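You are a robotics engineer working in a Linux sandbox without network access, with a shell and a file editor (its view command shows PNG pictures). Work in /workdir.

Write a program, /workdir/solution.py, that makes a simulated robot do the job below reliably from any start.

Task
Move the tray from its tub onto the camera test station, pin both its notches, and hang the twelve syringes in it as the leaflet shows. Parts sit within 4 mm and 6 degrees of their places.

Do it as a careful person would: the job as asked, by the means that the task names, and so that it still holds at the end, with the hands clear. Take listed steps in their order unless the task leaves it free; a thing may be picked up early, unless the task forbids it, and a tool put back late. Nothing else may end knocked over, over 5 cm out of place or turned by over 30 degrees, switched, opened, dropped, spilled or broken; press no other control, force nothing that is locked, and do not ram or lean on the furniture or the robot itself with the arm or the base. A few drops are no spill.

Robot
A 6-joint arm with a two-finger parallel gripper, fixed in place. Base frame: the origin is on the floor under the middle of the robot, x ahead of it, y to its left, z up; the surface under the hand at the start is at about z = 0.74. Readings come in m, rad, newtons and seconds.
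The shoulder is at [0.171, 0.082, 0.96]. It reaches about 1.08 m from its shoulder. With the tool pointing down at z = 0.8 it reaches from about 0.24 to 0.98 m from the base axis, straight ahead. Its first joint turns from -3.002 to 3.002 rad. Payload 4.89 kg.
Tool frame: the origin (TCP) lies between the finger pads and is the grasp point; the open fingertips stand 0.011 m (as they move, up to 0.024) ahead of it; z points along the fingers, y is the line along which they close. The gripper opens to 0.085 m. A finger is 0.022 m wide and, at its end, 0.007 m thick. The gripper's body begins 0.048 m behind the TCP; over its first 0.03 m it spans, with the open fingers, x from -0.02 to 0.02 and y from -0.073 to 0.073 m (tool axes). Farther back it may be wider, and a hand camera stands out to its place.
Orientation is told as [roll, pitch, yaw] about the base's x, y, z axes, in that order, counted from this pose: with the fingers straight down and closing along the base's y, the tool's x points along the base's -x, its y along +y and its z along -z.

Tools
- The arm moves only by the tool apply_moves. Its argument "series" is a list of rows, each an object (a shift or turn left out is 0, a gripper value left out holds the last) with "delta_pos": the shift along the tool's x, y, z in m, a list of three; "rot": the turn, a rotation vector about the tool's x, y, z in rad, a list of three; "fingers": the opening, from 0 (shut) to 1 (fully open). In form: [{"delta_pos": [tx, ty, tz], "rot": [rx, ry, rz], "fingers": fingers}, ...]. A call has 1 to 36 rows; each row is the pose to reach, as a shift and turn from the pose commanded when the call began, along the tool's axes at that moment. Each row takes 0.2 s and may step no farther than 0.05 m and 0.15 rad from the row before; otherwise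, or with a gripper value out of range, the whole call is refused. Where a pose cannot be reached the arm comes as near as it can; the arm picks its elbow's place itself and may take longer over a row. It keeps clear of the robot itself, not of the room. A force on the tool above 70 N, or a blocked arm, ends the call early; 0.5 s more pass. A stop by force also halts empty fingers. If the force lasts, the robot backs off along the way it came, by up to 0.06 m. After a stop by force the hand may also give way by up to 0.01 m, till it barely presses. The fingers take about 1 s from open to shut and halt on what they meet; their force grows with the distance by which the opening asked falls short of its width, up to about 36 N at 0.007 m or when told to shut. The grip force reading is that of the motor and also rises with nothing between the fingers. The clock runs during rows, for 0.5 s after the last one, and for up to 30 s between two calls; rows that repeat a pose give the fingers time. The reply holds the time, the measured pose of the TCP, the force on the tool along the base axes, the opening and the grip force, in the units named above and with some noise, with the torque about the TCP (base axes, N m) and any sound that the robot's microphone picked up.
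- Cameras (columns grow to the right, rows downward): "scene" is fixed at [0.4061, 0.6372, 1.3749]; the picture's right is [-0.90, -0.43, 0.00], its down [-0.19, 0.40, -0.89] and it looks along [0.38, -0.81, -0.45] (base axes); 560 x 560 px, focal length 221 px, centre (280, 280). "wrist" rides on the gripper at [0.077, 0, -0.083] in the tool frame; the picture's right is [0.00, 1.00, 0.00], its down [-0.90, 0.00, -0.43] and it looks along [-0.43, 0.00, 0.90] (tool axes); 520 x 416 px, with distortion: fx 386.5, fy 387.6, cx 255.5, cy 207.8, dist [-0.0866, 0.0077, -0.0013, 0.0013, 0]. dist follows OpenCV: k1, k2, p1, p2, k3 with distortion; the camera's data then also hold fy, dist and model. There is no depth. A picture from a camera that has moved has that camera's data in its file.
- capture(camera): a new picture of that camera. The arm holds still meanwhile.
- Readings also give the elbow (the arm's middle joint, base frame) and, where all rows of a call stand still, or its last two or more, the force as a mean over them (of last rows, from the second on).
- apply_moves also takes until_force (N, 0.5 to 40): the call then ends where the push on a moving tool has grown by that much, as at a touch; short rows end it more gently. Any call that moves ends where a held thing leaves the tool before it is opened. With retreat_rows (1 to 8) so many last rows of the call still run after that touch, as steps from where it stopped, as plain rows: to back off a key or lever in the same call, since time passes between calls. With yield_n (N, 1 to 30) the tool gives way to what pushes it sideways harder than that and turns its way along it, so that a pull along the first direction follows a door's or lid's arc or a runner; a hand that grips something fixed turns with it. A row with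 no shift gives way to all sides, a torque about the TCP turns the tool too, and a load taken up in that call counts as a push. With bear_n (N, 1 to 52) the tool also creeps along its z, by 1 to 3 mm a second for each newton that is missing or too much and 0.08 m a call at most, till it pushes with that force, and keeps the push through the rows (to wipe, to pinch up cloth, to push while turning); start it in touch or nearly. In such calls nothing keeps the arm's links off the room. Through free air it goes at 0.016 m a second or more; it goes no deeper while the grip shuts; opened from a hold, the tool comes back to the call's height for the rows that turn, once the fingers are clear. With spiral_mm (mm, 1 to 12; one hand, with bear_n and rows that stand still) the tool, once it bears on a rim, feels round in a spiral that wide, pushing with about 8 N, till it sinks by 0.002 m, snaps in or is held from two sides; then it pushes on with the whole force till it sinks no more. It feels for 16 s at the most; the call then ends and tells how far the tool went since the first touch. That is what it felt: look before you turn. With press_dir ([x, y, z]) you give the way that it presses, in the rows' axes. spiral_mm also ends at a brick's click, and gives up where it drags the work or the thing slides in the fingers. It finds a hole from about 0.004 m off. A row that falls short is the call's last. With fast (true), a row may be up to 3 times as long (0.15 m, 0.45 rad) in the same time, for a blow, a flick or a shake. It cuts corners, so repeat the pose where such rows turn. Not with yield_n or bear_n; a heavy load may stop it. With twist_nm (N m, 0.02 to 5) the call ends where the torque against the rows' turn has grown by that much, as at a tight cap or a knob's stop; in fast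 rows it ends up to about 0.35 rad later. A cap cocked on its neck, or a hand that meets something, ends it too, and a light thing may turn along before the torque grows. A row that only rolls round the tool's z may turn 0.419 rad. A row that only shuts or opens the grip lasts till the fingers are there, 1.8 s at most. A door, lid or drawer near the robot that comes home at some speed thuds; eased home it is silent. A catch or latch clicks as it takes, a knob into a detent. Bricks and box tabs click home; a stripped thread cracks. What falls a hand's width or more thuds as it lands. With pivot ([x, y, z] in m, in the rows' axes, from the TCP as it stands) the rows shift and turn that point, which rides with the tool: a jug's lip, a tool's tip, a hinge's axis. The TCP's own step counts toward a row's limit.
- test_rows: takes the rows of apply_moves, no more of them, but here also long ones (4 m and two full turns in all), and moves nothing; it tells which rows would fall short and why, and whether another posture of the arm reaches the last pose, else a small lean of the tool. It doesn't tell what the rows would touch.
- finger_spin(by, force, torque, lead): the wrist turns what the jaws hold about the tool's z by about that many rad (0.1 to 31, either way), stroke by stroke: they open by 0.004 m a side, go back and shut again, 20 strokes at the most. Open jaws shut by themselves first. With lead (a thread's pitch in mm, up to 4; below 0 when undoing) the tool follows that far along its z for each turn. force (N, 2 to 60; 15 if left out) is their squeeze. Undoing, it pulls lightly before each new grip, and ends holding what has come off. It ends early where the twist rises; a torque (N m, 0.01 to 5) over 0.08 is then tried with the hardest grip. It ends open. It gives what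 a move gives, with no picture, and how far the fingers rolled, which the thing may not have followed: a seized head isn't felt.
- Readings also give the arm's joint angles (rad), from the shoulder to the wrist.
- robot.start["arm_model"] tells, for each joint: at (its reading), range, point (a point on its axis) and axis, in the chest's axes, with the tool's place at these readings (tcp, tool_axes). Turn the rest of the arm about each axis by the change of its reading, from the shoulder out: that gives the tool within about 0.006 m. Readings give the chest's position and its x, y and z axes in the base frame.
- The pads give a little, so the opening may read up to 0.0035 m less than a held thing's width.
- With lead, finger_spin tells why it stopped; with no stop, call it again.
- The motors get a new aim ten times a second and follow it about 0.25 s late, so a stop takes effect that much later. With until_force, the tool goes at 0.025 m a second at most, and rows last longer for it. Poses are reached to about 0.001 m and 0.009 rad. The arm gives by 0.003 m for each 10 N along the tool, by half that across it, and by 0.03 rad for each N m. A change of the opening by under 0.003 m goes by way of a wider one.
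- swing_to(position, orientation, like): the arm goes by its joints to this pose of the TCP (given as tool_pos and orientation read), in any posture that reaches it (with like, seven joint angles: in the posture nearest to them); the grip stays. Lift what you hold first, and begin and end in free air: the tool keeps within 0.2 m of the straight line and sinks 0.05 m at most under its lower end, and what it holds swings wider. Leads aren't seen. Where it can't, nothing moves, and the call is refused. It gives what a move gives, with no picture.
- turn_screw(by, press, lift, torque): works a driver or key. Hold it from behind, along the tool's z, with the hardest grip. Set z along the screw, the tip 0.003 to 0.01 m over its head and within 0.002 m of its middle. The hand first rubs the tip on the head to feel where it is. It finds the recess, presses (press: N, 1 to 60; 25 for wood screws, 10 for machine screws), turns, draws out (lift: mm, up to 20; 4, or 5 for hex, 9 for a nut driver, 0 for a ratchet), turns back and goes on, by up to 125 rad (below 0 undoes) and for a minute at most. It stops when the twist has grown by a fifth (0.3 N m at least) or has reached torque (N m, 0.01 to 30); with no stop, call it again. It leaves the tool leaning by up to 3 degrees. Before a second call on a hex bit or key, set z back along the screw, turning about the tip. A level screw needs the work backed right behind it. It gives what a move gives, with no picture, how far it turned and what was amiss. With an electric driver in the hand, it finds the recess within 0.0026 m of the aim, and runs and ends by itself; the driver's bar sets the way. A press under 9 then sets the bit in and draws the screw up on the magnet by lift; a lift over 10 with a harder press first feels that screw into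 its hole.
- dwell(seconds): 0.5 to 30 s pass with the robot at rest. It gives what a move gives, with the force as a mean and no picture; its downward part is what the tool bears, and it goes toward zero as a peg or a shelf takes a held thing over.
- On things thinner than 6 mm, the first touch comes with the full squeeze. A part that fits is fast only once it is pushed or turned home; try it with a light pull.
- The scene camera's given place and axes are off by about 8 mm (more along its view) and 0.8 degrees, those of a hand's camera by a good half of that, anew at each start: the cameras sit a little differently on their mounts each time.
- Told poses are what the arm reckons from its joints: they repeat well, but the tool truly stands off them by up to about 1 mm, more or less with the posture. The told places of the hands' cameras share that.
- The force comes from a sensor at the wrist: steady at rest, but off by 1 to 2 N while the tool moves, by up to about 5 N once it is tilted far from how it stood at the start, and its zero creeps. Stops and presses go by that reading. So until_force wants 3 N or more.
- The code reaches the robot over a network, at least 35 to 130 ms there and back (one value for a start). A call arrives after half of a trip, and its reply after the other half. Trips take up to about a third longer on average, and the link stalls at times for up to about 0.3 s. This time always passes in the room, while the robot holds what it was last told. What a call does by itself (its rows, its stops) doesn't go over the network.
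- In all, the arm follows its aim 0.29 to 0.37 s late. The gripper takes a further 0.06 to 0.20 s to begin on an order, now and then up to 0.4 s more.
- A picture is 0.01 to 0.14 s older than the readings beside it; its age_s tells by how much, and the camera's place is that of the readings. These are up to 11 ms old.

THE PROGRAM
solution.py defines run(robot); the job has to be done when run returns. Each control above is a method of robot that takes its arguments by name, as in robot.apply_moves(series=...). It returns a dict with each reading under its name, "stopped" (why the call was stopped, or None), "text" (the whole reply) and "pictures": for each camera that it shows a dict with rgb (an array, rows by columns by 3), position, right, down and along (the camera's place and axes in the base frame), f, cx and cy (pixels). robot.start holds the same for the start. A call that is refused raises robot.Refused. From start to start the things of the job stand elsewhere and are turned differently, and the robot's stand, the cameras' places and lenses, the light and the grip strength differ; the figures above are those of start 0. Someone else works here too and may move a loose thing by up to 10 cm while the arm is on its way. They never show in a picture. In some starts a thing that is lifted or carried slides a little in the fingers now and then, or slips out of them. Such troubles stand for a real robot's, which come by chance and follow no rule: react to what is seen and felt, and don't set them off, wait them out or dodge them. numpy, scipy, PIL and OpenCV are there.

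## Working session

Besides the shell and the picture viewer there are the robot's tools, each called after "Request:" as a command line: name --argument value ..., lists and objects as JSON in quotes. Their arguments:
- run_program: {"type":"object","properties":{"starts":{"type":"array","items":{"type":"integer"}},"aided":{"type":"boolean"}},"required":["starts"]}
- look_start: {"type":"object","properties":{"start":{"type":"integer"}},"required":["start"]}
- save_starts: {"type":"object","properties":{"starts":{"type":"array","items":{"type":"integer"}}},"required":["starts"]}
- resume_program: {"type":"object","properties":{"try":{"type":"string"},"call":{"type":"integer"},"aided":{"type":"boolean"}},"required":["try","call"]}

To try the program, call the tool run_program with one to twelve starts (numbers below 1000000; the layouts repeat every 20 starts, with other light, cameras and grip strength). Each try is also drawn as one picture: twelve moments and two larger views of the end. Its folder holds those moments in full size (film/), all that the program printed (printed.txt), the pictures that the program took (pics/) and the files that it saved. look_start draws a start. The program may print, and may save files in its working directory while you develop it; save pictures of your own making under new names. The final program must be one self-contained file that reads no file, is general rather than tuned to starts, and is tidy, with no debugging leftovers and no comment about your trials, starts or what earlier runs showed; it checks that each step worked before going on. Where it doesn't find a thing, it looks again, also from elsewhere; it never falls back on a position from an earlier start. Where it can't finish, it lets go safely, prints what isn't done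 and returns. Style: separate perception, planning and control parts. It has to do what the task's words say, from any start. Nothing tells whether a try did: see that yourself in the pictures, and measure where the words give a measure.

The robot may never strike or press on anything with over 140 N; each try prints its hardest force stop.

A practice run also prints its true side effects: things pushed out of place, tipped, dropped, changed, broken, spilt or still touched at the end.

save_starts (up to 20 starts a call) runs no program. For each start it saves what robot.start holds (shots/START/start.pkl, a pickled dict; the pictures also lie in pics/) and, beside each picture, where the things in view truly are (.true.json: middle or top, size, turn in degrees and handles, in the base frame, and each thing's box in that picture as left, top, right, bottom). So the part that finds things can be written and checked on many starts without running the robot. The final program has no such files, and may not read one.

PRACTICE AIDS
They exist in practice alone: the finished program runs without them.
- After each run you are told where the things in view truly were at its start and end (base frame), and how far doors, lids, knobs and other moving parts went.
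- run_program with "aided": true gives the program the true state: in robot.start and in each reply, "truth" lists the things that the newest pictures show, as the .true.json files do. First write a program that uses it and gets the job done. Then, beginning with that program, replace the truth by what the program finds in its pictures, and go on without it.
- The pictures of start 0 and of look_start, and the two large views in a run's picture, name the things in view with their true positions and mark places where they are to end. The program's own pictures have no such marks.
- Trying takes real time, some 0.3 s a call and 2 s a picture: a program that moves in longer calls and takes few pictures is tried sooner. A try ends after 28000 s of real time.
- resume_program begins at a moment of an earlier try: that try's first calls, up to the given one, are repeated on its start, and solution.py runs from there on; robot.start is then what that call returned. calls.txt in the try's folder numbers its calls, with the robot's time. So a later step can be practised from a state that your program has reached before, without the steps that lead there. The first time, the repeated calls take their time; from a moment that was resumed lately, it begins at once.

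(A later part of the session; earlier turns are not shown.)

```bash
cd /workdir && cat dev/p0_geometry.py dev/p1_perception.py
```

```text
"""Load the camera test station: the tray, its two locating pins, then the twelve syringes.

The file has five parts: geometry, perception, planning, control, and the job that uses them.
Lengths are in metres, angles in radians, and a pose is a 4x4 matrix.
"""
import itertools
from collections import Counter, namedtuple
from contextlib import suppress

import cv2
import numpy as np
from numpy.linalg import inv, norm
from scipy.ndimage import gaussian_filter1d, maximum_filter
from scipy.spatial.transform import Rotation

# ======================================================================================
# Geometry
# ======================================================================================
# The frames of rack, station and tray have x to the right and y away, seen from the front.
# The frame of a pin or syringe lies on its axis, under the collar or flange that it rests on.

DEG = np.pi / 180
UP = np.array([0.0, 0.0, 1.0])

BENCH_HEIGHT = 0.74                                       # roughly; the rack tells it exactly
RACK_TOP, STATION_TOP, TUB_LEDGE = 0.0915, 0.084, 0.065   # over the bench
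RACK_SYRINGES = np.array([(x, y, 0) for x in (-0.05, 0, 0.05) for y in (-0.055, 0, 0.055, 0.11)])
RACK_PINS = np.array([(-0.03, -0.11, 0), (0.03, -0.11, 0)])
PIN_HOLES = np.array([(-0.121, 0, 0), (0.121, 0, 0)])
NEST_TOP, FIN_WIDTH = 0.0195, 0.008                       # the height is over the tray's underside
NESTS = np.array([(0.034 * (column - 2.5), y, NEST_TOP)
                  for y in (0.068, 0.026, -0.026, -0.068) for column in range(6)])
CAP_TOP, CAP_RADIUS, SYRINGE_TIP = 0.0455, 0.0087, -0.0785
KNOB_TOP, KNOB_RADIUS, PIN_TIP = 0.0385, 0.0083, -0.0195

FULL_OPENING = 0.085
CAMERA_PLACE = np.array([0.077, 0.0, -0.083])             # in the tool frame
CAMERA_SLANT = 25.3 * DEG
COLOURS = ("red", "green", "blue", "yellow")


class Setback(Exception):
    """A step did not work; the message says how that showed."""


def frame(position=(0, 0, 0), turn=(0, 0, 0)):
    pose = np.eye(4)
    pose[:3, :3] = Rotation.from_rotvec(turn).as_matrix()
    pose[:3, 3] = position
    return pose


def level(position, yaw):
    return frame(position, (0, 0, yaw))


def apply(pose, points):
    return np.asarray(points) @ pose[:3, :3].T + pose[:3, 3]


def shifted(pose, shift):
    return frame(shift) @ pose


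def raised(pose, height):
    return shifted(pose, height * UP)


def at_height(pose, z):
    return raised(pose, z - pose[2, 3])


def turn_of(pose):
    return Rotation.from_matrix(pose[:3, :3]).as_rotvec()


def yaw_of(pose):
    return np.arctan2(pose[1, 0], pose[0, 0])


def tilt_of(pose):
    return np.arccos(np.clip(pose[2, 2], -1, 1))


def distance(a, b):
    return norm(a[:3, 3] - b[:3, 3])


def unit(vectors):
    return vectors / np.maximum(norm(vectors, axis=-1, keepdims=True), 1e-12)


def nearest_half_turn(pose, yaw):
    """A pose, or the same turned half round, whichever lies nearer to a yaw."""
    return pose if np.cos(yaw_of(pose) - yaw) >= 0 else pose @ level((0, 0, 0), np.pi)


def tool_pose(position, heading, lean=0.0):
    """Fingers down and leaning towards `heading`; the camera is on the side away from it."""
    return level(position, heading) @ frame(turn=(0, np.pi - lean, 0))


def fingertip_reach(opening):
    """How far the fingertips stand ahead of the TCP."""
    return 0.023 - 0.012 * (opening / FULL_OPENING) ** 2


# ======================================================================================
# Perception
# ======================================================================================
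# An outline is an array with a row for each edge point of a thing, in the thing's frame:
# place, direction along the edge, outward direction, and how the inside differs from the outside.

LIGHTER, DARKER, MORE_VIVID, DIFFERENT = range(4)


def arc(centre, radius, contrast, middle=0.0, span=2 * np.pi, count=24):
    angle = middle + span * ((np.arange(count) + 0.5) / count - 0.5)
    outward = np.stack([np.cos(angle), np.sin(angle), 0 * angle], 1)
    return np.c_[centre + radius * outward, np.cross(UP, outward), outward, np.full(count, contrast)]


def line(start, end, outward, contrast, count=16):
    rest = np.r_[unit(np.subtract(end, start)), outward, contrast]
    return np.c_[np.linspace(start, end, count), np.tile(rest, (count, 1))]


def flanks(low, high, radius, facing, contrast, count=8):
    """The two sides of an upright cylinder, seen from the bearing `facing`."""
    side = np.array([-np.sin(facing), np.cos(facing), 0])
    return np.vstack([line(s * radius * side + low * UP, s * radius * side + high * UP, s * side,
                           contrast, count) for s in (1, -1)])


def tray_outline(_eye=None):
    return np.vstack([arc(nest, radius, contrast, count=16) for nest in NESTS
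                      for radius, contrast in ((0.0076, DARKER), (0.0096, LIGHTER))])


def station_outline(_eye=None):
    edges = [arc(hole, 0.0055, DARKER) for hole in PIN_HOLES]
    for s in (1, -1):
        edges += [arc((x, s * 0.1032, 0), 0.002, DARKER, count=8) for x in (-0.1284, 0.1284)]
        edges += [line((-0.055, s * 0.114, 0), (0.055, s * 0.114, 0), (0, s, 0), LIGHTER),
                  line((-0.1, s * 0.0922, 0), (0.1, s * 0.0922, 0), (0, s, 0), DARKER, 24),
                  line((s * 0.106, -0.085, 0), (s * 0.106, 0.085, 0), (s, 0, 0), DIFFERENT),
                  line((s * 0.14, -0.11, 0), (s * 0.14, 0.11, 0), (s, 0, 0), DIFFERENT)]
        edges += [line((x, s * 0.0922, 0), (x * 1.25, s * 0.0922, 0), (0, s, 0), DARKER, 6)
                  for x in (-0.11, 0.11)]
    return np.vstack(edges)


def standing_syringe_outline(eye):
    facing = np.arctan2(eye[1], eye[0])
    return np.vstack([arc(CAP_TOP * UP, CAP_RADIUS, MORE_VIVID, facing + np.pi, np.pi, 14),
                      arc((CAP_TOP - 0.002) * UP, CAP_RADIUS, MORE_VIVID, facing, np.pi, 14),
                      arc(0.0022 * UP, 0.0115, LIGHTER)])


def standing_pin_outline(eye):
    facing = np.arctan2(eye[1], eye[0])
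    return np.vstack([arc((KNOB_TOP - 0.0009) * UP, 0.0074, MORE_VIVID, facing + np.pi, 140 * DEG, 20),
                      arc(0.0083 * UP, KNOB_RADIUS, MORE_VIVID, facing, 130 * DEG, 20),
                      arc(0.0086 * UP, 0.0116, DIFFERENT, facing, 110 * DEG, 14),
                      flanks(0.014, 0.034, KNOB_RADIUS, facing, DIFFERENT)])


def held_pin_outline(eye):
    facing = np.arctan2(eye[1], eye[0])
    return np.vstack([arc(0.0363 * UP, 0.0075, MORE_VIVID, facing + np.pi, 140 * DEG, 20),
                      arc(0.0067 * UP, KNOB_RADIUS, MORE_VIVID, facing, 130 * DEG, 14),
                      arc(0.0070 * UP, 0.0114, MORE_VIVID, facing, 80 * DEG, 14),
                      arc(0.0010 * UP, 0.0115, DIFFERENT, facing, 110 * DEG, 14),
                      arc(PIN_TIP * UP, 0.0047, DIFFERENT, facing, 150 * DEG, 14),
                      flanks(0.014, 0.034, KNOB_RADIUS, facing, DIFFERENT, 6)])


def held_syringe_outline(eye):
    facing = np.arctan2(eye[1], eye[0])
    return np.vstack([arc(CAP_TOP * UP, CAP_RADIUS, DIFFERENT, facing + np.pi, 120 * DEG, 14),
                      arc((CAP_TOP - 0.0025) * UP, CAP_RADIUS, DIFFERENT, facing, 140 * DEG, 14),
                      arc(0.0024 * UP, 0.0055, MORE_VIVID, facing, 170 * DEG, 16),
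                      arc(0 * UP, 0.0115, DIFFERENT, facing, 170 * DEG, 18),
                      arc((SYRINGE_TIP + 0.003) * UP, 0.0040, MORE_VIVID, facing, 150 * DEG, 12),
                      flanks(0.006, 0.030, 0.0055, facing, DIFFERENT)])


def rack_outline(eye):
    parts = [standing_syringe_outline(eye - slot) for slot in RACK_SYRINGES]
    for part, slot in zip(parts, RACK_SYRINGES):
        part[:, :3] += slot
    return np.vstack(parts)


Kind = namedtuple("Kind", "name top tip width grip_height standing_outline held_outline")
PIN = Kind("pin", KNOB_TOP, PIN_TIP, 2 * KNOB_RADIUS, 0.033, standing_pin_outline, held_pin_outline)
SYRINGE = Kind("syringe", CAP_TOP, SYRINGE_TIP, 2 * CAP_RADIUS, 0.034,
               standing_syringe_outline, held_syringe_outline)


class Body:
    """A pose to be estimated. `slack` is how far it may be off: along and about its own x, y, z."""

    def __init__(self, pose, outline=None, slack=(0.01, 0.01, 0.01, 0, 0, 0.1)):
        self.pose, self.outline = pose, outline
        self.slack = np.maximum(slack, 1e-6)
        self.moved = np.zeros(6)

    def nudge(self, step):
        self.pose = self.pose @ frame(step[:3], step[3:])
        self.moved += step


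def camera_mount():
    """The error of the hand camera's told place, before it is calibrated."""
    return Body(np.eye(4), slack=(0.006, 0.006, 0.015, 0.01, 0.01, 0.01))


class View:
    """A picture of the hand camera, with its geometry and its colours sorted."""

    def __init__(self, picture, mount, tool, opening):
        self.mount, self.tool = mount, tool
        axes = np.transpose([picture["right"], picture["down"], picture["along"]])
        self.told = frame(picture["position"], Rotation.from_matrix(axes).as_rotvec())
        self.focal = np.array([picture["f"], picture.get("fy", picture["f"])])
        self.centre = np.array([picture["cx"], picture["cy"]])
        self.distortion = np.array(picture.get("dist", np.zeros(5)), float)
        self.rgb = cv2.GaussianBlur(np.asarray(picture["rgb"], np.float32), (0, 0), 0.7)
        self.layers = np.dstack([self.rgb, np.ptp(self.rgb, axis=2)])
        red, green, blue = np.moveaxis(self.rgb, 2, 0)
        tints = np.dstack([red - np.maximum(green, blue), green - np.maximum(red, blue),
                           blue - np.maximum(red, green), np.minimum(red, green) - blue])
        self.colour = np.where(tints.max(2) > 0.22 * (self.rgb.max(2) + 15), tints.argmax(2), -1)
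        self.vivid = cv2.dilate((self.colour >= 0).astype(np.uint8), np.ones((5, 5)))
        self.clear = self._clear_of_fingers(opening)

    @property
    def pose(self):
        return self.told @ self.mount.pose

    def _clear_of_fingers(self, opening):
        clear = np.zeros(self.colour.shape, np.uint8)
        clear[4:-4, 4:-4] = 1
        tip = fingertip_reach(opening)
        for side in (1, -1):
            for section in (((tip, 0.009), (-0.014, 0.017)), ((-0.002, 0.017), (-0.03, 0.04))):
                corners = [(x, side * (opening / 2 + y), z) for z, width in section
                           for x in (-0.011, 0.012) for y in (0.0012, width)]
                hull = cv2.convexHull(self.project(apply(self.tool, corners)).astype(np.int32))
                cv2.fillConvexPoly(clear, hull, 0)
        return clear

    def project(self, points):
        local = apply(inv(self.pose), points)
        x, y = np.moveaxis(np.clip(local[..., :2] / np.maximum(local[..., 2:], 1e-3), -1.5, 1.5), -1, 0)
        k1, k2, p1, p2, k3 = self.distortion
        r2 = x * x + y * y
        gain = 1 + r2 * (k1 + r2 * (k2 + r2 * k3))
        bent = np.stack([x * gain + 2 * p1 * x * y + p2 * (r2 + 2 * x * x),
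                         y * gain + 2 * p2 * x * y + p1 * (r2 + 2 * y * y)], -1)
        return bent * self.focal + self.centre

    def rays(self, pixels):
        bent = ((np.reshape(pixels, (-1, 2)) - self.centre) / self.focal).reshape(-1, 1, 2)
        flat = cv2.undistortPoints(bent, np.eye(3), self.distortion).reshape(-1, 2)
        return unit(np.c_[flat, np.ones(len(flat))] @ self.pose[:3, :3].T)

    def on_plane(self, pixels, z):
        rays, eye = self.rays(pixels), self.pose[:3, 3]
        return eye + rays * ((z - eye[2]) / np.minimum(rays[:, 2:], -0.05))

    def scale_at(self, point):
        """Pixels per metre."""
        return self.focal[0] / max(apply(inv(self.pose), point)[2], 0.02)

    def edge_pixels(self, pose, outline):
        """Where the outline's points should show, and their outward normals in the picture."""
        places = outline[..., :3]
        pixels = self.project(apply(pose, places))
        along = self.project(apply(pose, places + 1e-4 * outline[..., 3:6])) - pixels
        outward = self.project(apply(pose, places + 1e-4 * outline[..., 6:9])) - pixels
        normals = unit(along[..., ::-1] * (1, -1))
        return pixels, normals * np.sign((normals * outward).sum(-1, keepdims=True))


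def sample(image, pixels, smooth=True):
    flat = np.asarray(pixels, np.float32).reshape(-1, 2)
    padded = np.resize(flat, (-(-len(flat) // 256), 256, 2))
    values = cv2.remap(image, padded, None, cv2.INTER_LINEAR if smooth else cv2.INTER_NEAREST)
    return values.reshape(-1, *image.shape[2:])[:len(flat)].reshape(np.shape(pixels)[:-1] + image.shape[2:])


def match_edges(view, body, reach):
    """Looks `reach` pixels to either side of the body's outline for its edges.

    Returns the matched points, their pixels and normals, and the number of points in sight.
    """
    outline = body.outline(apply(inv(body.pose), view.pose[:3, 3]))
    pixels, normals = view.edge_pixels(body.pose, outline)
    contrast = outline[:, 9].astype(int)
    hidden = (sample(view.vivid, pixels, False) > 0) & np.isin(contrast, (LIGHTER, DARKER))
    seen = (sample(view.clear, pixels, False) > 0) & ~hidden
    steps = np.arange(-reach - 1, reach + 1.01, 0.25)
    profiles = sample(view.layers, pixels[:, None] + steps[:, None] * normals[:, None])
    slope = 4 * gaussian_filter1d(profiles, 1.5, axis=1, order=1, mode="nearest")
    grey = slope[..., :3].mean(2)
    rows = np.arange(len(pixels))
    response = np.stack([-grey, grey, -slope[..., 3], norm(slope[..., :3], axis=2) / 1.7])[contrast, rows]
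    best = np.argmax(response[:, 4:-4] * (1 - 0.3 * (steps[4:-4] / reach) ** 2), 1) + 4
    for _ in range(3):
        best = np.clip(best + np.sign(response[rows, best + 1] - response[rows, best - 1]).astype(int)
                       * (np.maximum(response[rows, best + 1], response[rows, best - 1]) > response[rows, best]),
                       3, len(steps) - 4)
    before, peak, after = (response[rows, best + k] for k in (-1, 0, 1))
    offset = steps[best] + 0.125 * (before - after) / np.minimum(before - 2 * peak + after, -1e-6)
    found = seen & (peak >= before) & (peak >= after) & (peak > 2.5)
    return outline[found, :3], (pixels + offset[:, None] * normals)[found], normals[found], seen.sum()


def adjust(matches, bodies):
    """Moves the bodies (the camera's mount may be one) so that the matched points fit best."""
    columns = {id(body): slice(6 * k, 6 * k + 6) for k, body in enumerate(bodies)}
    stiffness = np.concatenate([body.slack for body in bodies]) ** -2
    for _ in range(5):
        system = np.diag(stiffness)
        pull = stiffness * np.concatenate([body.moved for body in bodies])
        for view, body, points, pixels, normals in matches:
            if not len(points):
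                continue
            relative = inv(view.pose) @ body.pose
            local = apply(relative, points)
            miss = ((view.project(apply(body.pose, points)) - pixels) * normals).sum(1)
            across = normals * view.focal / local[:, 2:]
            slope = np.c_[across, -(across * local[:, :2]).sum(1) / local[:, 2]]
            jacobian = np.zeros((len(points), len(stiffness)))
            own = slope @ relative[:3, :3]
            jacobian[:, columns[id(body)]] = np.c_[own, np.cross(points, own)]
            if id(view.mount) in columns:
                jacobian[:, columns[id(view.mount)]] = -np.c_[slope, np.cross(local, slope)]
            spread = max(0.5, 2 * np.median(np.abs(miss)))
            weight = 0.5 / (spread ** 2 + miss ** 2)
            system += jacobian.T @ (weight[:, None] * jacobian)
            pull += jacobian.T @ (weight * miss)
        step = -np.linalg.solve(system, pull)
        for body in bodies:
            body.nudge(step[columns[id(body)]])


def fit(sightings, reaches=(3, 2, 1.5), calibrate=False):
    """Fits each body to the edges in its views; `sightings` holds pairs of view and body."""
    bodies = list({id(body): body for _, body in sightings}.values())
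    if calibrate:
        bodies.append(sightings[0][0].mount)
    for reach in reaches:
        adjust([(view, body, *match_edges(view, body, reach)[:3]) for view, body in sightings], bodies)


def support(view, body):
    """The share of the body's outline in sight that has an edge right on it."""
    points, pixels, normals, in_sight = match_edges(view, body, 2)
    if in_sight < 20 or not len(points):
        return 0.0
    miss = ((view.project(apply(body.pose, points)) - pixels) * normals).sum(1)
    tolerance = max(1.0, 0.0004 * view.scale_at(body.pose[:3, 3]))
    return (np.abs(miss) < tolerance).sum() / in_sight


def refine(view, outline, pose, slack, reaches=(5, 3, 2)):
    """The pose near a given one at which an outline fits a view best, and its support there."""
    body = Body(pose, outline, slack)
    fit([(view, body)], reaches)
    return body.pose, support(view, body)


def edge_directions(image, blur):
    """Two layers that hold twice the bearing of the edge at each pixel, faint edges counting less."""
    gx, gy = (cv2.Sobel(image, cv2.CV_32F, k, 1 - k, scale=1 / 8) for k in (1, 0))
    strength = (gx * gx + gy * gy).mean(2, keepdims=True) + 16
    field = np.dstack([(gx * gx - gy * gy).mean(2), (2 * gx * gy).mean(2)]) / strength
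    return cv2.GaussianBlur(field, (0, 0), blur)


def doubled(normals):
    x, y = normals[..., 0], normals[..., 1]
    return np.stack([x * x - y * y, 2 * x * y], -1)


def search_level(view, outline, z, cell=0.0015, extent=0.33):
    """The level pose at height z, with any yaw, at which an outline matches a view best."""
    top = outline[0, 2]
    middle = view.on_plane(view.centre, z + top)[0]
    axis = np.arange(-extent, extent, cell)
    ground = middle + np.stack([*np.meshgrid(axis, axis), np.zeros((len(axis),) * 2)], -1)
    pixels = view.project(ground)
    field = edge_directions(sample(view.rgb, pixels), 0.9)
    field *= cv2.erode(sample(view.clear, pixels, False), np.ones((5, 5)))[..., None]
    half = int(norm(outline[:, :2], axis=1).max() / cell) + 2
    size = (cv2.getOptimalDFTSize(len(axis) + half),) * 2
    spectrum = np.fft.fft2(field[..., 0] + 1j * field[..., 1], size)
    best_score, best_pose = -1.0, None
    for yaw in np.arange(0, np.pi, 2 * DEG):
        turned = level((0, 0, 0), yaw)
        column, row = np.round(apply(turned, outline[:, :3])[:, :2] / cell).astype(int).T
        kernel = np.zeros(size, np.complex64)
        np.add.at(kernel, (row, column), doubled(apply(turned, outline[:, 6:9])) @ (1, 1j))
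        scores = np.fft.ifft2(spectrum * np.fft.fft2(kernel).conj()).real[:len(axis), :len(axis)]
        peak = np.unravel_index(scores.argmax(), scores.shape)
        if scores[peak] / len(outline) > best_score:
            best_score, best_pose = scores[peak] / len(outline), level(ground[peak] - top * UP, yaw)
    return best_pose, best_score


def search_poses(view, outline, poses):
    """The one of many poses at which an outline matches a view best."""
    field = edge_directions(view.rgb, 2.0) * view.clear[..., None]
    poses = np.reshape(poses, (-1, 4, 4))
    placed = np.concatenate([np.einsum("kij,nj->kni", poses[:, :3, :3], outline[:, c:c + 3])
                             for c in (0, 3, 6)], -1)
    placed[..., :3] += poses[:, None, :3, 3]
    pixels, normals = view.edge_pixels(np.eye(4), placed)
    return poses[(sample(field, pixels) * doubled(normals)).sum((1, 2)).argmax()]


def find_heads(view, z):
    """The coloured heads of upright pins and syringes: their pixels and colour numbers."""
    pixels, colours = [], []
    for colour in range(len(COLOURS)):
        mask = (view.colour == colour).astype(np.uint8)
        depth = cv2.GaussianBlur(cv2.distanceTransform(mask, cv2.DIST_L2, 5), (0, 0), 1.0)
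        count, labels = cv2.connectedComponents(mask)
        for label in np.flatnonzero(np.bincount(labels.ravel(), minlength=count)[1:] > 40) + 1:
            blob = np.where(labels == label, depth, 0)
            rows, columns = np.nonzero(blob > blob.max() - 0.8)
            pixel = np.array([columns.mean(), rows.mean()])
            radius = (blob.max() + 1) / view.scale_at(view.on_plane(pixel, z)[0])
            if 0.0055 < radius < 0.0115:
                pixels.append(pixel)
                colours.append(colour)
    return np.reshape(pixels, (-1, 2)), np.array(colours, int)


def find_rack(view, bench):
    """The rack's rough pose, with the slots and pixels of the syringe caps that gave it, or None."""
    top = bench + RACK_TOP
    pixels, colours = find_heads(view, top + CAP_TOP)
    if len(pixels) < 9:
        return None
    is_pin = colours == COLOURS.index("yellow")
    spots = np.where(is_pin, view.on_plane(pixels, top + 0.025)[:, :2] @ (1, 1j),
                     view.on_plane(pixels, top + CAP_TOP)[:, :2] @ (1, 1j))
    slots = np.vstack([RACK_SYRINGES, RACK_PINS])[:, :2] @ (1, 1j)
    wrong_kind = (np.arange(len(slots)) >= len(RACK_SYRINGES))[:, None] != is_pin
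    best = None
    for a, b in itertools.permutations(np.flatnonzero(~is_pin), 2):
        for first, second in itertools.combinations(slots[:len(RACK_SYRINGES)], 2):
            turn = (spots[b] - spots[a]) / (second - first)
            if abs(second - first) < 0.1 or not 0.87 < abs(turn) < 1.15:
                continue
            gaps = np.abs((spots[a] + (slots - first) * turn)[:, None] - spots) + wrong_kind
            score = np.maximum(1 - (gaps.min(1) / 0.012) ** 2, 0).sum()
            if best is None or score > best[0]:
                best = score, spots[a] - first * turn, np.angle(turn), gaps
    if best is None:
        return None
    _, origin, yaw, gaps = best
    matched = gaps.min(1) < 0.01
    caps = np.flatnonzero(matched[:len(RACK_SYRINGES)])
    if len(caps) < 8 or not matched[len(RACK_SYRINGES):].any():
        return None
    return level((origin.real, origin.imag, top), yaw), caps, pixels[gaps.argmin(1)[caps]]


def cap_matches(view, rack, slots, pixels):
    """Cap centres in the form that `adjust` takes."""
    points = np.repeat(RACK_SYRINGES[slots] + (CAP_TOP - 0.001) * UP, 2, 0)
    return view, rack, points, np.repeat(pixels, 2, 0), np.tile(np.eye(2), (len(slots), 1))


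def colour_at(view, point, radius=0.004):
    """The colour that covers a small level disc round a point, or None."""
    pixels = view.project(np.vstack([arc(point, r, 0, count=12)[:, :3] for r in (radius, radius / 2)]))
    if not sample(view.clear, pixels, False).all():
        return None
    colour, count = Counter(sample(view.colour.astype(np.int16), pixels, False)).most_common(1)[0]
    return COLOURS[colour] if colour >= 0 and count > 0.7 * len(pixels) else None


def standing_part(view, kind, seat):
    """The pose and colour of the part that stands in a seat; the colour is None if none shows."""
    pose, share = refine(view, kind.standing_outline, seat, (0.003, 0.003, 0.0005, 0.01, 0.01, 0))
    return pose, colour_at(view, apply(pose, (kind.top - 0.001) * UP)) if share > 0.5 else None


def slides_in_fingers(tool, pose):
    """Poses that a held thing may have slid or swung to in the plane of the pads."""
    pad = tool @ frame((0, 0, 0.005))
    turned = [pad @ frame((x, 0, 0), (0, swing * DEG, 0)) @ inv(pad) @ pose
              for x in np.arange(-0.006, 0.0061, 0.0015) for swing in range(-20, 21, 2)]
    return [frame(-drop * UP) for drop in np.arange(-0.003, 0.034, 0.0015)] @ np.array(turned)[:, None]


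def held_pose(view, outline, expected):
    """The pose of the thing in the fingers, which may have slid, or None if it doesn't show."""
    pose, share = refine(view, outline, expected, (0.001, 0.001, 0.001, 0.003, 0.003, 0.003), (4, 3, 2))
    if share < 0.75:
        shape = outline(apply(inv(expected), view.pose[:3, 3]))
        guess = search_poses(view, shape[::1 + len(shape) // 200], slides_in_fingers(view.tool, expected))
        slid = refine(view, outline, guess, (0.003, 0.001, 0.003, 0.02, 0.04, 0.02))
        pose, share = slid if slid[1] > share else (pose, share)
    trace('held', (inv(expected) @ pose)[:3, 3] * 1000, turn_of(inv(expected) @ pose) / DEG, share, pose[:3, 3])
    return pose if share > 0.45 else None


def find_tray(view, heights):
    """The tray's pose if the view shows it at about one of these heights, or None."""
    guess, score = max((search_level(view, tray_outline(), z) for z in heights), key=lambda found: found[1])
    pose, share = refine(view, tray_outline, guess, (0.01, 0.01, 0.01, 0.05, 0.05, 0.1), (3, 2, 1.5))
    trace('tray', score, pose[:3, 3], yaw_of(pose) / DEG, tilt_of(pose) / DEG, share)
    return pose if score > 0.2 and share > 0.45 else None


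def match_nest_grid(dots, left, right):
    """The pixels of the 24 nests in a drawing with its pins at `left` and `right`, or None."""
    grid = NESTS[:, :2] / norm(PIN_HOLES[1] - PIN_HOLES[0])
    across, span = right - left, norm(right - left)
    guesses = np.array([(left + right) / 2 + grid @ [across, shear * across + squash * across[::-1] * (1, -1)]
                        for shear in np.arange(-0.6, 0.61, 0.075) for squash in np.arange(0.55, 1.3, 0.06)])
    gaps = norm(guesses[:, :, None] - dots, axis=3)
    places = guesses[np.minimum(gaps.min(2), 0.06 * span).sum(1).argmin()]
    for tolerance in (0.06 * span, 0.04 * span, 1.2 + 0.008 * span):
        gaps = norm(places[:, None] - dots, axis=2)
        close = gaps.min(1) < tolerance
        mapping = cv2.findHomography(grid[close], dots[gaps.argmin(1)[close]])[0] if close.sum() > 15 else None
        if mapping is None:
            return None
        places = cv2.perspectiveTransform(grid[None], mapping)[0]
    return places if close.all() else None


def read_leaflet(view, rightward):
    """Reads the leaflet's plan view: {nest number: colour}, or None if it isn't wholly legible.

    The plan is a grid of 24 dots between the two yellow pins. `rightward` is the direction,
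    in the base frame, in which the text roughly runs.
    """
    darkest = np.log(view.rgb.min(2) + 25)
    blobs = cv2.GaussianBlur(darkest, (0, 0), 4.0) - cv2.GaussianBlur(darkest, (0, 0), 1.8)
    dots = np.argwhere((blobs == maximum_filter(blobs, 7)) & (blobs > 0.1) & (view.clear > 0))[:, ::-1] * 1.0
    yellow = (view.colour == COLOURS.index("yellow")).astype(np.uint8)
    _, _, stats, centres = cv2.connectedComponentsWithStats(yellow)
    pins = centres[(stats[:, cv2.CC_STAT_AREA] > 8) & (stats[:, cv2.CC_STAT_AREA] < 400)]
    for left, right in itertools.permutations(pins if len(dots) >= len(NESTS) else [], 2):
        runs_right = unit(np.diff(view.rays([left, right]), axis=0))[0] @ rightward > 0.5
        places = match_nest_grid(dots, left, right) if runs_right and 45 < norm(right - left) < 260 else None
        if places is None:
            continue
        paper = np.median(sample(view.rgb, (places[::2] + places[1::2]) / 2), 0)
        inks = sample(cv2.GaussianBlur(view.rgb, (0, 0), 0.8), places) / paper
        strength = (inks.max(1) - np.median(inks, 1)) / (inks.max(1) + 0.1)
        filled = np.flatnonzero(strength > 0.2).tolist()
        if len(filled) == len(RACK_SYRINGES) == (strength > 0.1).sum():
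            return {nest: COLOURS[inks[nest].argmax()] for nest in filled}
    return None
```

```bash
cd /workdir && cat dev/p2_planning.py dev/p3_control.py
```

```text
# ======================================================================================
# Planning
# ======================================================================================

def steps_between(start, goal, pace, turn_pace=0.09):
    """Poses along a straight line that ease in and out, at most `pace` apart."""
    turn = turn_of(inv(start) @ goal)
    count = int(1.5 * max(distance(start, goal) / pace, norm(turn) / turn_pace)) + 1
    shares = np.arange(1, count + 1) / count
    return [shifted(start @ frame(turn=s * turn), s * (goal[:3, 3] - start[:3, 3]))
            for s in shares ** 2 * (3 - 2 * shares)]


def viewing_pose(target, stand_off, heading, slant):
    """The tool pose from which the camera looks at a target, `slant` off the vertical."""
    pose = tool_pose((0, 0, 0), heading, slant - CAMERA_SLANT)
    gaze = apply(level((0, 0, 0), heading), (np.sin(slant), 0, -np.cos(slant)))
    return shifted(pose, target - stand_off * gaze - apply(pose, CAMERA_PLACE))


def route_over(start, goal, height):
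    """Up to a safe height, across, and down."""
    corners = [at_height(pose, height) for pose in (start, goal) if pose[2, 3] < height - 0.002]
    return corners + [goal]


class Reach:
    """Tells from the arm's model whether the tool can follow a route."""

    LEAST_ELBOW_BEND = 0.35

    def __init__(self, start, tool):
        model = start["arm_model"]
        self.used = [k for k, axis in enumerate(model["axis"]) if norm(axis) > 0.5]
        chest = np.transpose(start["chest axes"])
        self.rest, self.tool = np.array(model["at"])[self.used], tool
        self.points = np.array(model["point"])[self.used] @ chest.T + start["chest position"]
        self.axes = unit(np.array(model["axis"])[self.used] @ chest.T)
        self.low, self.high = (np.array(model["range"])[self.used] + (0.05, -0.05)).T
        self.low[2] = self.LEAST_ELBOW_BEND

    def _forward(self, joints):
        chain, points, axes = np.eye(4), [], []
        turns = Rotation.from_rotvec(self.axes * (joints - self.rest)[:, None]).as_matrix()
        for point, axis, turn in zip(self.points, self.axes, turns):
            points.append(apply(chain, point))
            axes.append(chain[:3, :3] @ axis)
            chain = chain @ np.block([[turn, (point - turn @ point)[:, None]], [np.zeros(3), 1]])
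        pose = chain @ self.tool
        return pose, np.c_[np.cross(axes, pose[:3, 3] - points), 0.3 * np.array(axes)].T

    def _solve(self, joints, goal):
        for _ in range(15):
            pose, jacobian = self._forward(joints)
            miss = np.r_[goal[:3, 3] - pose[:3, 3], 0.3 * turn_of(goal @ inv(pose))]
            if norm(miss) < 3e-4:
                return joints
            step = jacobian.T @ np.linalg.solve(jacobian @ jacobian.T + 1e-5 * np.eye(6), miss)
            joints = np.clip(joints + step * min(1, 0.5 / np.abs(step).max()), self.low, self.high)
        return None

    def allows(self, joint_readings, route):
        joints = np.array(joint_readings)[self.used]
        pose = self._forward(joints)[0]
        for goal in route:
            for step in steps_between(pose, goal, 0.25, 0.8):
                joints = self._solve(joints, step)
                if joints is None:
                    return False
            pose = goal
        return True


def fin_grips():
    """Tool poses in the tray's frame that grip its fin, the most upright and central first.

    A leaning hand reaches farther; it leans so that its camera is on the upper side.
    """
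    leans = [0, -10, -15, -20, -25, -30, -35, -40, 10, 20]
    choices = [(0.0, lean) for lean in leans]
    choices += [(offset, lean) for offset in (0.0, 0.01, 0.02) for lean in (-45, -50, -55)]
    for offset, lean in choices:
        for heading in (np.pi, 0):
            pose = tool_pose((0, 0, 0), heading, lean * DEG)
            lowest_corner = apply(pose, [(x, 0, fingertip_reach(0)) for x in (-0.011, 0.011)])[:, 2].min()
            pad = apply(pose, (0, 0, 0.012))
            yield shifted(pose, (-pad[0] - offset * np.sign(pose[0, 2]), 0, NEST_TOP - lowest_corner))


def part_grips(kind):
    """Tool poses in the frame of a pin or syringe that grip its head, the most upright first."""
    return [tool_pose((0, 0, kind.grip_height), 0, lean * DEG) for lean in (0, 10, 15, 20, 25)]


class Seat:
    """A hole in the rack, station or tray: the colour of the part in it, and the one that belongs there."""

    def __init__(self, kind, holder, place, name="the rack", wanted=None):
        self.kind, self.holder, self.place, self.name, self.wanted = kind, holder, place, name, wanted
        self.colour = None

    @property
    def is_lacking(self):
        return self.wanted not in (None, self.colour)

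    def pose(self, heading):
        return level(apply(self.holder.pose, self.place), heading)


def next_transfer(seats):
    """The source and target of the next part to be moved, in the seats' order; None when all is in place."""
    target = next((seat for seat in seats if seat.is_lacking), None)
    if target is None:
        return None
    if target.colour:
        return target, next(seat for seat in seats if seat.kind is target.kind and not seat.colour)
    for source in seats:
        if source.colour == target.wanted != source.wanted:
            return source, target
    raise Setback(f"no {target.wanted} {target.kind.name} stands ready")


# ======================================================================================
# Control
# ======================================================================================

class Arm:
    """Moves the tool to poses in the base frame and keeps the latest readings."""

    ROWS_PER_CALL = 32

    def __init__(self, robot):
        self.robot = robot
        self.mount = camera_mount()
        self.is_shut = False
        self._note(robot.start)
        self.reach = Reach(robot.start, self.pose)

    def _note(self, reply):
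        turn = Rotation.from_euler("xyz", reply["orientation"]).as_rotvec()
        self.pose = frame(reply["tool_pos"], turn) @ tool_pose((0, 0, 0), 0)
        self.opening, self.joints = reply["width"], reply["joint angles"]

    def _send(self, rows, **options):
        try:
            reply = self.robot.apply_moves(series=rows, **options)
        except self.robot.Refused as refusal:
            raise Setback(f"a move was refused: {refusal}") from refusal
        self._note(reply)
        self.is_shut = rows[0]["fingers"] == 0 if "fingers" in rows[0] else self.is_shut
        return reply["stopped"]

    def can_follow(self, route):
        return self.reach.allows(self.joints, route)

    def move(self, *route, pace=0.045, opening=None, touch=None):
        """Follows a route. With `touch` (N) it ends at a contact, and tells whether there was one."""
        poses = [self.pose]
        for goal in route:
            poses += steps_between(poses[-1], goal, pace) + [goal]
        options = {"until_force": touch} if touch else {}
        for first in range(0, len(poses) - 1, self.ROWS_PER_CALL):
            steps = [inv(poses[first]) @ pose for pose in poses[first + 1:first + 1 + self.ROWS_PER_CALL]]
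            rows = [{"delta_pos": step[:3, 3].tolist(), "rot": turn_of(step).tolist()} for step in steps]
            if opening is not None:
                rows[0]["fingers"] = opening / FULL_OPENING
            stopped = self._send(rows, **options)
            if stopped and touch and "as much as was asked" in stopped:
                return True
            if stopped:
                raise Setback(stopped)
        if distance(self.pose, poses[-1]) > 0.006:
            raise Setback("the arm fell short of its goal")
        return False

    def feel(self, goal):
        """Goes gently towards a goal, and tells whether it touched something on the way."""
        return self.move(goal, pace=0.007, touch=5)

    def set_fingers(self, opening):
        self._send([{"fingers": opening / FULL_OPENING}])

    def grasp(self, width):
        self.set_fingers(0)
        if abs(self.opening - width) > 0.003:
            raise Setback("the fingers didn't shut on the right thing")

    def release(self):
        self.set_fingers(min(self.opening + 0.013, FULL_OPENING))

    @property
    def is_holding(self):
        return self.is_shut and self.opening > 0.004

    def look(self):
        picture = self.robot.capture(camera="wrist")["pictures"]["wrist"]
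        return View(picture, self.mount, self.pose, self.opening)
```

```bash
cd /workdir && cat dev/p4_job.py dev/tail.py dev/summ.py dev/build.sh
```

```text
# ======================================================================================
# The job
# ======================================================================================

def trace(*a): pass


class Workplace:
    """Finds the things of the job with the hand camera, and keeps what is known of them."""

    def __init__(self, arm):
        self.arm, self.bench = arm, BENCH_HEIGHT
        self.rack = self.station = self.tray = None
        self.sightings, self.pattern, self.seats = [], {}, []

    @property
    def skyline(self):
        """The top of the tallest thing on rack or station."""
        return self.bench + STATION_TOP + NEST_TOP + CAP_TOP

    @property
    def heading(self):
        """The direction from the bench's front to its back."""
        return yaw_of((self.station or self.rack).pose) + np.pi / 2

    def route_to(self, goal):
        """A way for the empty hand."""
        return route_over(self.arm.pose, goal, self.skyline + 0.04)

    def looks(self, requests):
        """Views for (target, stand-off, heading, slant in degrees), taken one by one as they are needed.

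        Where the wanted pose is out of reach, the camera looks at the target more slantwise.
        """
        for target, stand_off, heading, slant in requests:
            choices = [(heading, slant + extra) for extra in (0, 10, 20)]
            choices += [(np.arctan2(target[1], target[0]), degrees) for degrees in (20, 30, 40, 50, 58)]
            routes = (self.route_to(viewing_pose(target, stand_off, a, b * DEG)) for a, b in choices)
            route = next(filter(self.arm.can_follow, routes), None)
            if route:
                self.arm.move(*route, opening=FULL_OPENING)
                yield self.arm.look()

    def survey(self):
        self.find_rack()
        self.find_station()
        self.find_leaflet()

    def find_rack(self):
        sweep = [(apply(level((0, 0, 0), a * DEG), (r, 0, self.bench + RACK_TOP)), 0.45, a * DEG, 25)
                 for r in (0.62, 0.85) for a in (-35, -10, 15, -60, 40, 65, -85)]
        for view in itertools.chain([self.arm.look()], self.looks(sweep)):
            found = find_rack(view, self.bench)
            if found and self.calibrate_on_rack(found[0]):
                self.bench = self.rack.pose[2, 3] - RACK_TOP
                return
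        raise Setback("the rack is nowhere to be seen")

    def calibrate_on_rack(self, rough):
        """Fits the rack and the camera's mount to views from several sides; tells whether they agree."""
        self.rack, self.arm.mount = Body(rough, rack_outline, (0.03, 0.03, 0.01, 0, 0, 0.1)), camera_mount()
        middle = apply(rough, (0, 0.01, 0.02))
        views = list(self.looks((middle, stand_off, self.heading + turn * DEG, slant) for stand_off, turn, slant
                                in ((0.33, 0, 0), (0.31, -80, 22), (0.34, 0, 42), (0.31, 80, 22))))
        found = [(view, find_rack(view, self.bench)) for view in views]
        matches = [cap_matches(view, self.rack, *result[1:]) for view, result in found if result]
        if len(matches) < 2:
            return False
        adjust(matches, [self.rack, self.arm.mount])
        self.sightings = [(view, self.rack) for view in views]
        fit(self.sightings, calibrate=True)
        trace('calibrated', self.arm.mount.moved, self.rack.pose[:3, 3], yaw_of(self.rack.pose) / DEG, [support(*s) for s in self.sightings], len(matches))
        return min(support(*sighting) for sighting in self.sightings) > 0.6

    def find_station(self):
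        for view in self.looks((apply(self.rack.pose, (x, 0, 0)), 0.4, self.heading, 15)
                               for x in (-0.25, -0.5, 0.25, -0.75, 0.5)):
            pose, score = search_level(view, station_outline(), self.bench + STATION_TOP)
            if score < 0.3:
                continue
            station = Body(nearest_half_turn(pose, yaw_of(self.rack.pose)), station_outline,
                           (0.01, 0.01, 0.003, 0, 0, 0.1))
            closer = [(close, station) for close in self.looks([(pose[:3, 3], 0.32, self.heading, 10)])]
            fit([(view, station)] + closer)
            trace('station', score, station.pose[:3, 3], yaw_of(station.pose) / DEG, [support(*s) for s in closer])
            if closer and support(*closer[0]) > 0.6:
                self.station = station
                self.sightings += [(view, station)] + closer
                fit(self.sightings, (2, 1.5), calibrate=True)
                trace('calibrated', self.arm.mount.moved, self.station.pose[:3, 3], yaw_of(self.station.pose) / DEG)
                return
        raise Setback("the station is nowhere to be seen")

    def find_leaflet(self):
        for view in self.looks((apply(self.station.pose, (x, y, -0.03)), stand_off, self.heading, slant)
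                               for y, stand_off, slant in ((0.27, 0.38, 32), (0.3, 0.3, 45), (0.4, 0.42, 45))
                               for x in (0.1, 0.26, -0.08, 0.42, -0.26, -0.44)):
            self.pattern = read_leaflet(view, self.station.pose[:3, 0])
            trace('leaflet', self.pattern)
            if self.pattern:
                return
        raise Setback("no leaflet could be read")

    def find_tray(self):
        """Looks for the tray, first where it was last, till a view has it in its middle."""
        heights = [self.bench + TUB_LEDGE]
        spots = [apply(self.station.pose, (x, y, 0)) for x, y in
                 ((-0.33, 0), (-0.55, 0), (-0.4, 0.2), (0, 0), (0.5, 0), (-0.8, 0))]
        if self.tray:
            heights += [self.bench + STATION_TOP, self.bench]
            spots.insert(0, at_height(self.tray.pose, self.bench + TUB_LEDGE)[:3, 3])
        for view in self.looks((spot, 0.42, self.heading, 15) for spot in spots):
            for _ in range(3):
                pose = find_tray(view, heights)
                if pose is None:
                    break
                if norm(view.project(pose[:3, 3]) - view.centre) < 60:
                    self.tray = Body(pose, tray_outline, (0.01, 0.01, 0.01, 0.05, 0.05, 0.1))
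                    return
                view = next(self.looks([(pose[:3, 3], 0.38, self.heading, 15)]), view)
        raise Setback("the tray is nowhere to be seen")

    def confirm_tray(self):
        """Makes sure, from where the hand is, that the tray hasn't been moved."""
        pose, share = refine(self.arm.look(), tray_outline, self.tray.pose, (0.003,) * 3 + (0.02, 0.02, 0.05))
        trace('confirm', (inv(self.tray.pose) @ pose)[:3, 3] * 1000, share)
        if share < 0.55 or distance(pose, self.tray.pose) > 0.004:
            raise Setback("the tray isn't where it was")
        self.tray.pose = pose

    def check_tray_seated(self):
        """Makes sure that the tray lies flat on the station, its notches round the holes."""
        middle = apply(self.station.pose, NEST_TOP * UP)
        views = list(self.looks([(middle, 0.28, self.heading + 60 * DEG, 25), (middle, 0.27, self.heading, 10)]))
        pose = find_tray(views[-1], [self.station.pose[2, 3]]) if views else None
        if pose is None:
            raise Setback("the tray doesn't show on the station")
        self.tray = Body(nearest_half_turn(pose, yaw_of(self.station.pose)), tray_outline, self.tray.slack)
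        fit(self.sightings + [(view, self.tray) for view in views], (2, 1.5), calibrate=True)
        misfit = apply(inv(self.station.pose) @ self.tray.pose, PIN_HOLES) - PIN_HOLES
        trace('seated', misfit.ravel() * 1000, tilt_of(self.tray.pose) / DEG, self.arm.mount.moved)
        if np.abs(misfit).max() > 0.0017 or tilt_of(self.tray.pose) > DEG:
            raise Setback("the tray doesn't lie true on the station")

    def list_seats(self):
        self.seats = [Seat(PIN, self.rack, slot) for slot in RACK_PINS]
        self.seats += [Seat(SYRINGE, self.rack, slot) for slot in RACK_SYRINGES]
        self.seats += [Seat(PIN, self.station, hole, f"the {side} notch", "yellow")
                       for hole, side in zip(PIN_HOLES, ("left", "right"))]
        self.seats += [Seat(SYRINGE, self.tray, nest, f"row {k // 6 + 1}, nest {k % 6 + 1}", self.pattern.get(k))
                       for k, nest in enumerate(NESTS)]

    def follow(self, view, holder):
        """Brings a holder's place up to date from a view."""
        pose, share = refine(view, holder.outline, holder.pose, (0.002, 0.002, 0.001, 0, 0, 0.005))
        trace('local', (inv(holder.pose) @ pose)[:3, 3] * 1000, share)
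        if share > 0.35:
            holder.pose = pose

    def take_stock(self):
        """Sees what stands in each seat, from more sides as long as a part is missing."""
        for seat in self.seats:
            seat.colour = None
        for turn, slant in ((0, 3), (50, 20), (-50, 20), (0, 28)):
            for holder in (self.rack, self.tray):
                for view in self.looks([(apply(holder.pose, 0.03 * UP), 0.33, self.heading + turn * DEG, slant)]):
                    self.follow(view, self.tray)
                    for seat in self.seats:
                        seat.colour = seat.colour or standing_part(view, seat.kind, seat.pose(0))[1]
            trace('stock', ''.join((seat.colour or '.')[0] for seat in self.seats))
            if sum(bool(seat.colour) for seat in self.seats) == len(RACK_PINS) + len(RACK_SYRINGES):
                return


class Job:
    """The steps of the task. `grip` is the tool's pose in the frame of the thing that it holds."""

    AIMS = [(0, 0), (0, 0), (2, 0), (-2, 0), (0, 2), (0, -2), (4, 0), (-4, 0)]   # mm off a hole's middle

    def __init__(self, robot):
        self.arm = Arm(robot)
        self.place = Workplace(self.arm)
        self.grip = None

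    def do(self):
        self.persist(self.place.survey, 2)
        self.persist(self.move_tray, 6)
        self.place.list_seats()
        self.persist(self.fill_seats, 6)

    def undone(self):
        if not self.place.seats:
            return ["the tray", "the pins", "the syringes"]
        return [f"the {seat.wanted} {seat.kind.name} in {seat.name}" for seat in self.place.seats if seat.is_lacking]

    def persist(self, step, tries):
        """Does a step; after a setback it lets go and begins the step anew."""
        for _ in range(tries - 1):
            try:
                return step()
            except Setback as setback:
                trace('SETBACK', setback)
                print(f"Trying again: {setback}")
                self.let_go()
        return step()

    def let_go(self):
        """Sets down whatever the fingers hold, and draws the hand up clear."""
        arm = self.arm
        with suppress(Setback):
            if arm.is_holding:
                arm.feel(at_height(arm.pose, self.place.bench + 0.03))
                arm.release()
        with suppress(Setback):
            arm.move(at_height(arm.pose, max(arm.pose[2, 3], self.place.skyline + 0.05)), pace=0.02)

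    def choose_grip(self, grips, start, goal, lift):
        """The first grip with which the arm can take a thing from one pose to another."""
        for grip in grips:
            above, over = (at_height(pose @ grip, lift + grip[2, 3]) for pose in (start, goal))
            if self.arm.can_follow(self.place.route_to(start @ grip) + [above, over, goal @ grip]):
                return grip
        raise Setback("the arm can't reach that far")

    def watch_grip(self, outline):
        """Sees how the held thing sits in the fingers now, and returns the view."""
        view = self.arm.look()
        pose = held_pose(view, outline, self.arm.pose @ inv(self.grip)) if self.arm.is_holding else None
        if pose is None:
            raise Setback("the fingers have lost their hold")
        self.grip = inv(pose) @ self.arm.pose
        return view

    # ---- the tray

    def move_tray(self):
        place, arm = self.place, self.arm
        place.find_tray()
        goal = nearest_half_turn(place.station.pose, yaw_of(place.tray.pose))
        lift = goal[2, 3] + 0.047
        self.grip_fin(self.choose_grip(fin_grips(), place.tray.pose, goal, lift))
        for pose, pace in ((place.tray.pose, 0.012), (goal, 0.025)):
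            place.tray.pose = pose
            arm.move(at_height(pose, lift) @ self.grip, pace=pace)
            self.watch_grip(tray_outline)
        self.lower_tray(raised(goal, 0.018))
        self.watch_grip(tray_outline)
        self.lower_tray(raised(goal, -0.004))
        trace('set down', (inv(goal) @ arm.pose @ inv(self.grip))[:3, 3] * 1000)
        arm.release()
        place.check_tray_seated()

    def grip_fin(self, grip):
        place, arm = self.place, self.arm
        arm.move(*place.route_to(raised(place.tray.pose @ grip, 0.06)), opening=0.022)
        place.confirm_tray()
        arm.move(raised(place.tray.pose @ grip, 0.035))
        if arm.feel(place.tray.pose @ grip):
            raise Setback("the fingers met something on their way to the fin")
        place.confirm_tray()
        arm.grasp(FIN_WIDTH)
        self.grip = inv(place.tray.pose) @ arm.pose

    def lower_tray(self, goal):
        self.arm.move(at_height(goal @ self.grip, self.arm.pose[2, 3]))
        self.arm.feel(goal @ self.grip)

    # ---- pins and syringes

    def fill_seats(self):
        place = self.place
        place.take_stock()
        for source, target in iter(lambda: next_transfer(place.seats), None):
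            trace(source.kind.name.upper(), target.name, source.colour)
            self.transfer(source, target)
        place.take_stock()
        if self.undone():
            raise Setback("a part isn't in its place")

    def transfer(self, source, target):
        """Moves a part; one that won't go into its target is put back."""
        colour = source.colour
        self.pick(source, target)
        source.colour = None
        try:
            self.deliver(target, colour)
        except Setback as setback:
            trace('SETBACK in delivery', setback)
            if self.arm.is_holding:
                self.deliver(source, colour)
            raise

    def lift_for(self, kind):
        """The height at which a part clears the others, even if it slides down to the fingertips."""
        slide = kind.top - kind.grip_height + fingertip_reach(kind.width)
        return self.place.skyline + 0.005 + slide - kind.tip

    def see_standing(self, seat, colour):
        pose, seen = standing_part(self.arm.look(), seat.kind, seat.pose(self.place.heading))
        trace('standing', (inv(seat.pose(self.place.heading)) @ pose)[:3, 3] * 1000, turn_of(inv(seat.pose(self.place.heading)) @ pose) * 1000, 1.0, seen)
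        if seen != colour:
            raise Setback(f"no {colour} {seat.kind.name} shows in {seat.name}")
        return pose

    def pick(self, source, target):
        arm, kind, heading = self.arm, source.kind, self.place.heading
        grip = self.choose_grip(part_grips(kind), source.pose(heading), target.pose(heading), self.lift_for(kind))
        arm.move(*self.place.route_to(raised(source.pose(heading) @ grip, 0.06)), opening=0.032)
        head = apply(self.see_standing(source, source.colour), kind.grip_height * UP)
        part = level(head - kind.grip_height * UP, heading)
        arm.move(raised(part @ grip, 0.042))
        if arm.feel(part @ grip):
            raise Setback(f"the fingers met something on their way to a {kind.name}")
        arm.grasp(kind.width)
        self.grip = inv(part) @ arm.pose

    def deliver(self, seat, colour):
        arm, kind, heading = self.arm, seat.kind, self.place.heading
        height = self.lift_for(kind) + kind.grip_height
        arm.move(at_height(arm.pose, height), pace=0.03)
        self.watch_grip(kind.held_outline)
        arm.move(at_height(seat.pose(heading) @ self.grip, height), pace=0.035)
        self.watch_grip(kind.held_outline)
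        self.insert(seat)
        arm.release()
        arm.move(raised(seat.pose(heading) @ self.grip, 0.06))
        self.see_standing(seat, colour)
        seat.colour = colour

    def insert(self, seat):
        """Lowers the held part till it rests in a seat; where it stands on the rim, it aims anew."""
        arm, kind, heading = self.arm, seat.kind, self.place.heading
        hover = raised(seat.pose(heading), 0.008 - kind.tip)
        arm.move(at_height(hover @ self.grip, arm.pose[2, 3]))
        arm.feel(hover @ self.grip)
        for x, y in self.AIMS:
            self.place.follow(self.watch_grip(kind.held_outline), seat.holder)
            goal = seat.pose(heading) @ frame((x / 1000, y / 1000, 0))
            arm.move(raised(goal, 0.005 - kind.tip) @ self.grip)
            arm.feel(raised(goal, -0.004) @ self.grip)
            trace('inserted', True, (inv(goal) @ arm.pose @ inv(self.grip))[:3, 3] * 1000)
            if (arm.pose @ inv(self.grip))[2, 3] < goal[2, 3] + 0.003:
                return
            arm.move(raised(goal, 0.008 - kind.tip) @ self.grip, pace=0.02)
        raise Setback(f"a {kind.name} won't go into {seat.name}")


def run(robot):
    job = Job(robot)
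    try:
        job.do()
        print("Done: the tray is pinned on the station and holds the syringes as the leaflet shows.")
    except Setback as setback:
        job.let_go()
        print(f"Gave up: {setback}\nNot done: {'; '.join(job.undone()) or 'the last check'}")


# ---- development tail
import sys
np.set_printoptions(precision=4, suppress=True, linewidth=200)
_log = open('log.txt', 'w')
def trace(*a):
    print(*[round(float(x), 3) if isinstance(x, (float, np.floating)) else ([round(float(y), 2) for y in x] if isinstance(x, list) and x and isinstance(x[0], (float, np.floating)) else x) for x in a], file=_log, flush=True)
class _Spy:
    def __init__(s, r):
        s.r = r; s.start = r.start; s.Refused = r.Refused; s.n = 0; s.prev = {}
        s.truth(r.start)
    def truth(s, o):
        for t in o.get('truth') or []:
            if not any(w in t['name'] for w in ('syringe', 'locating', 'wide-bore')):
                v = (t['centre'], t.get('yaw'), t.get('tilt'))
                if s.prev.get(t['name']) != v: trace('      TRUTH', 'MOVED' if t['name'] in s.prev else '', t['name'], v)
                s.prev[t['name']] = v
            elif ('syringe' in t['name'] or 'pin' in t['name']) and (t['centre'][2] > 0.845 or t.get('tilt')) or 'wide' in t['name'] and s.prev.get('w') != t['centre']:
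                if 'wide' in t['name']: s.prev['w'] = t['centre']
                trace('      TRUTH', t['name'], np.array(t['centre']), t.get('yaw'), t.get('tilt'))
    def __getattr__(s, name):
        def call(**k):
            o = getattr(s.r, name)(**k); s.n += 1
            if name == 'capture':
                trace('   #%d capture' % s.n); s.truth(o)
            elif name != 'test_rows':
                extra = [l for l in o['text'].split('\n') if 'sound' in l or 'heard' in l or 'micro' in l]
                trace('   #%d' % s.n, name, 't', o['t'], np.array(o['tool_pos']), np.array(o['orientation']), 'F', o['force'], 'w', o['width'], o['finger_force'], (o['stopped'] or '')[:150], *extra)
            return o
        return call
_run = run
def run(robot):
    _run(_Spy(robot))
import sys,re,glob,numpy as np
def nums(s): return [float(x) for x in re.findall(r'-?\d+\.?\d*(?:e-?\d+)?',s)]
for d in sys.argv[1:]:
    print('=====',d)
    L=open(d+'/log.txt').read().split('\n'); cur=''; last=''
    for i,l in enumerate(L):
        s=l.strip()
        if s.startswith('#'): last=s.split()[0]
        if s.startswith(('PIN','SYRINGE')): cur=s
        show=False
        if s.startswith('held'):
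            n=nums(s); show=max(map(abs,n[:3]))>3 or max(map(abs,n[3:5]))>3 or n[6]<0.7
        elif s.startswith('inserted'):
            n=nums(s); show=n[2]>1.5 or 'False' in s
        elif s.startswith('standing'):
            n=nums(s); show=n[6]<0.7 or max(map(abs,n[:3]))>1.6
        elif s.startswith('local'):
            n=nums(s); show=n[3]<0.5 or max(map(abs,n[:3]))>1.5
        elif s.startswith('#'):
            show=('stopped' in s and 'as much as' not in s) or 'sound' in s or 'heard' in s or 'ended' in s
        elif s.startswith('TRUTH'):
            show='MOVED' in s or ('(' not in s and nums(s)[-1]>4)
        elif s.startswith(('SETBACK','Traceback','NOTE')): show=True
        if show: print(' ',cur[:16].ljust(16),last,s[:230])
    print('   last',last, open(d+'/printed.txt').read()[-300:])
cd /workdir; cat dev/p0_geometry.py dev/p1_perception.py dev/p2_planning.py dev/p3_control.py dev/p4_job.py dev/tail.py > solution.py; python3 -m py_compile solution.py
```

```bash
cd /workdir && sh dev/build.sh && echo built
```

```text
built
```

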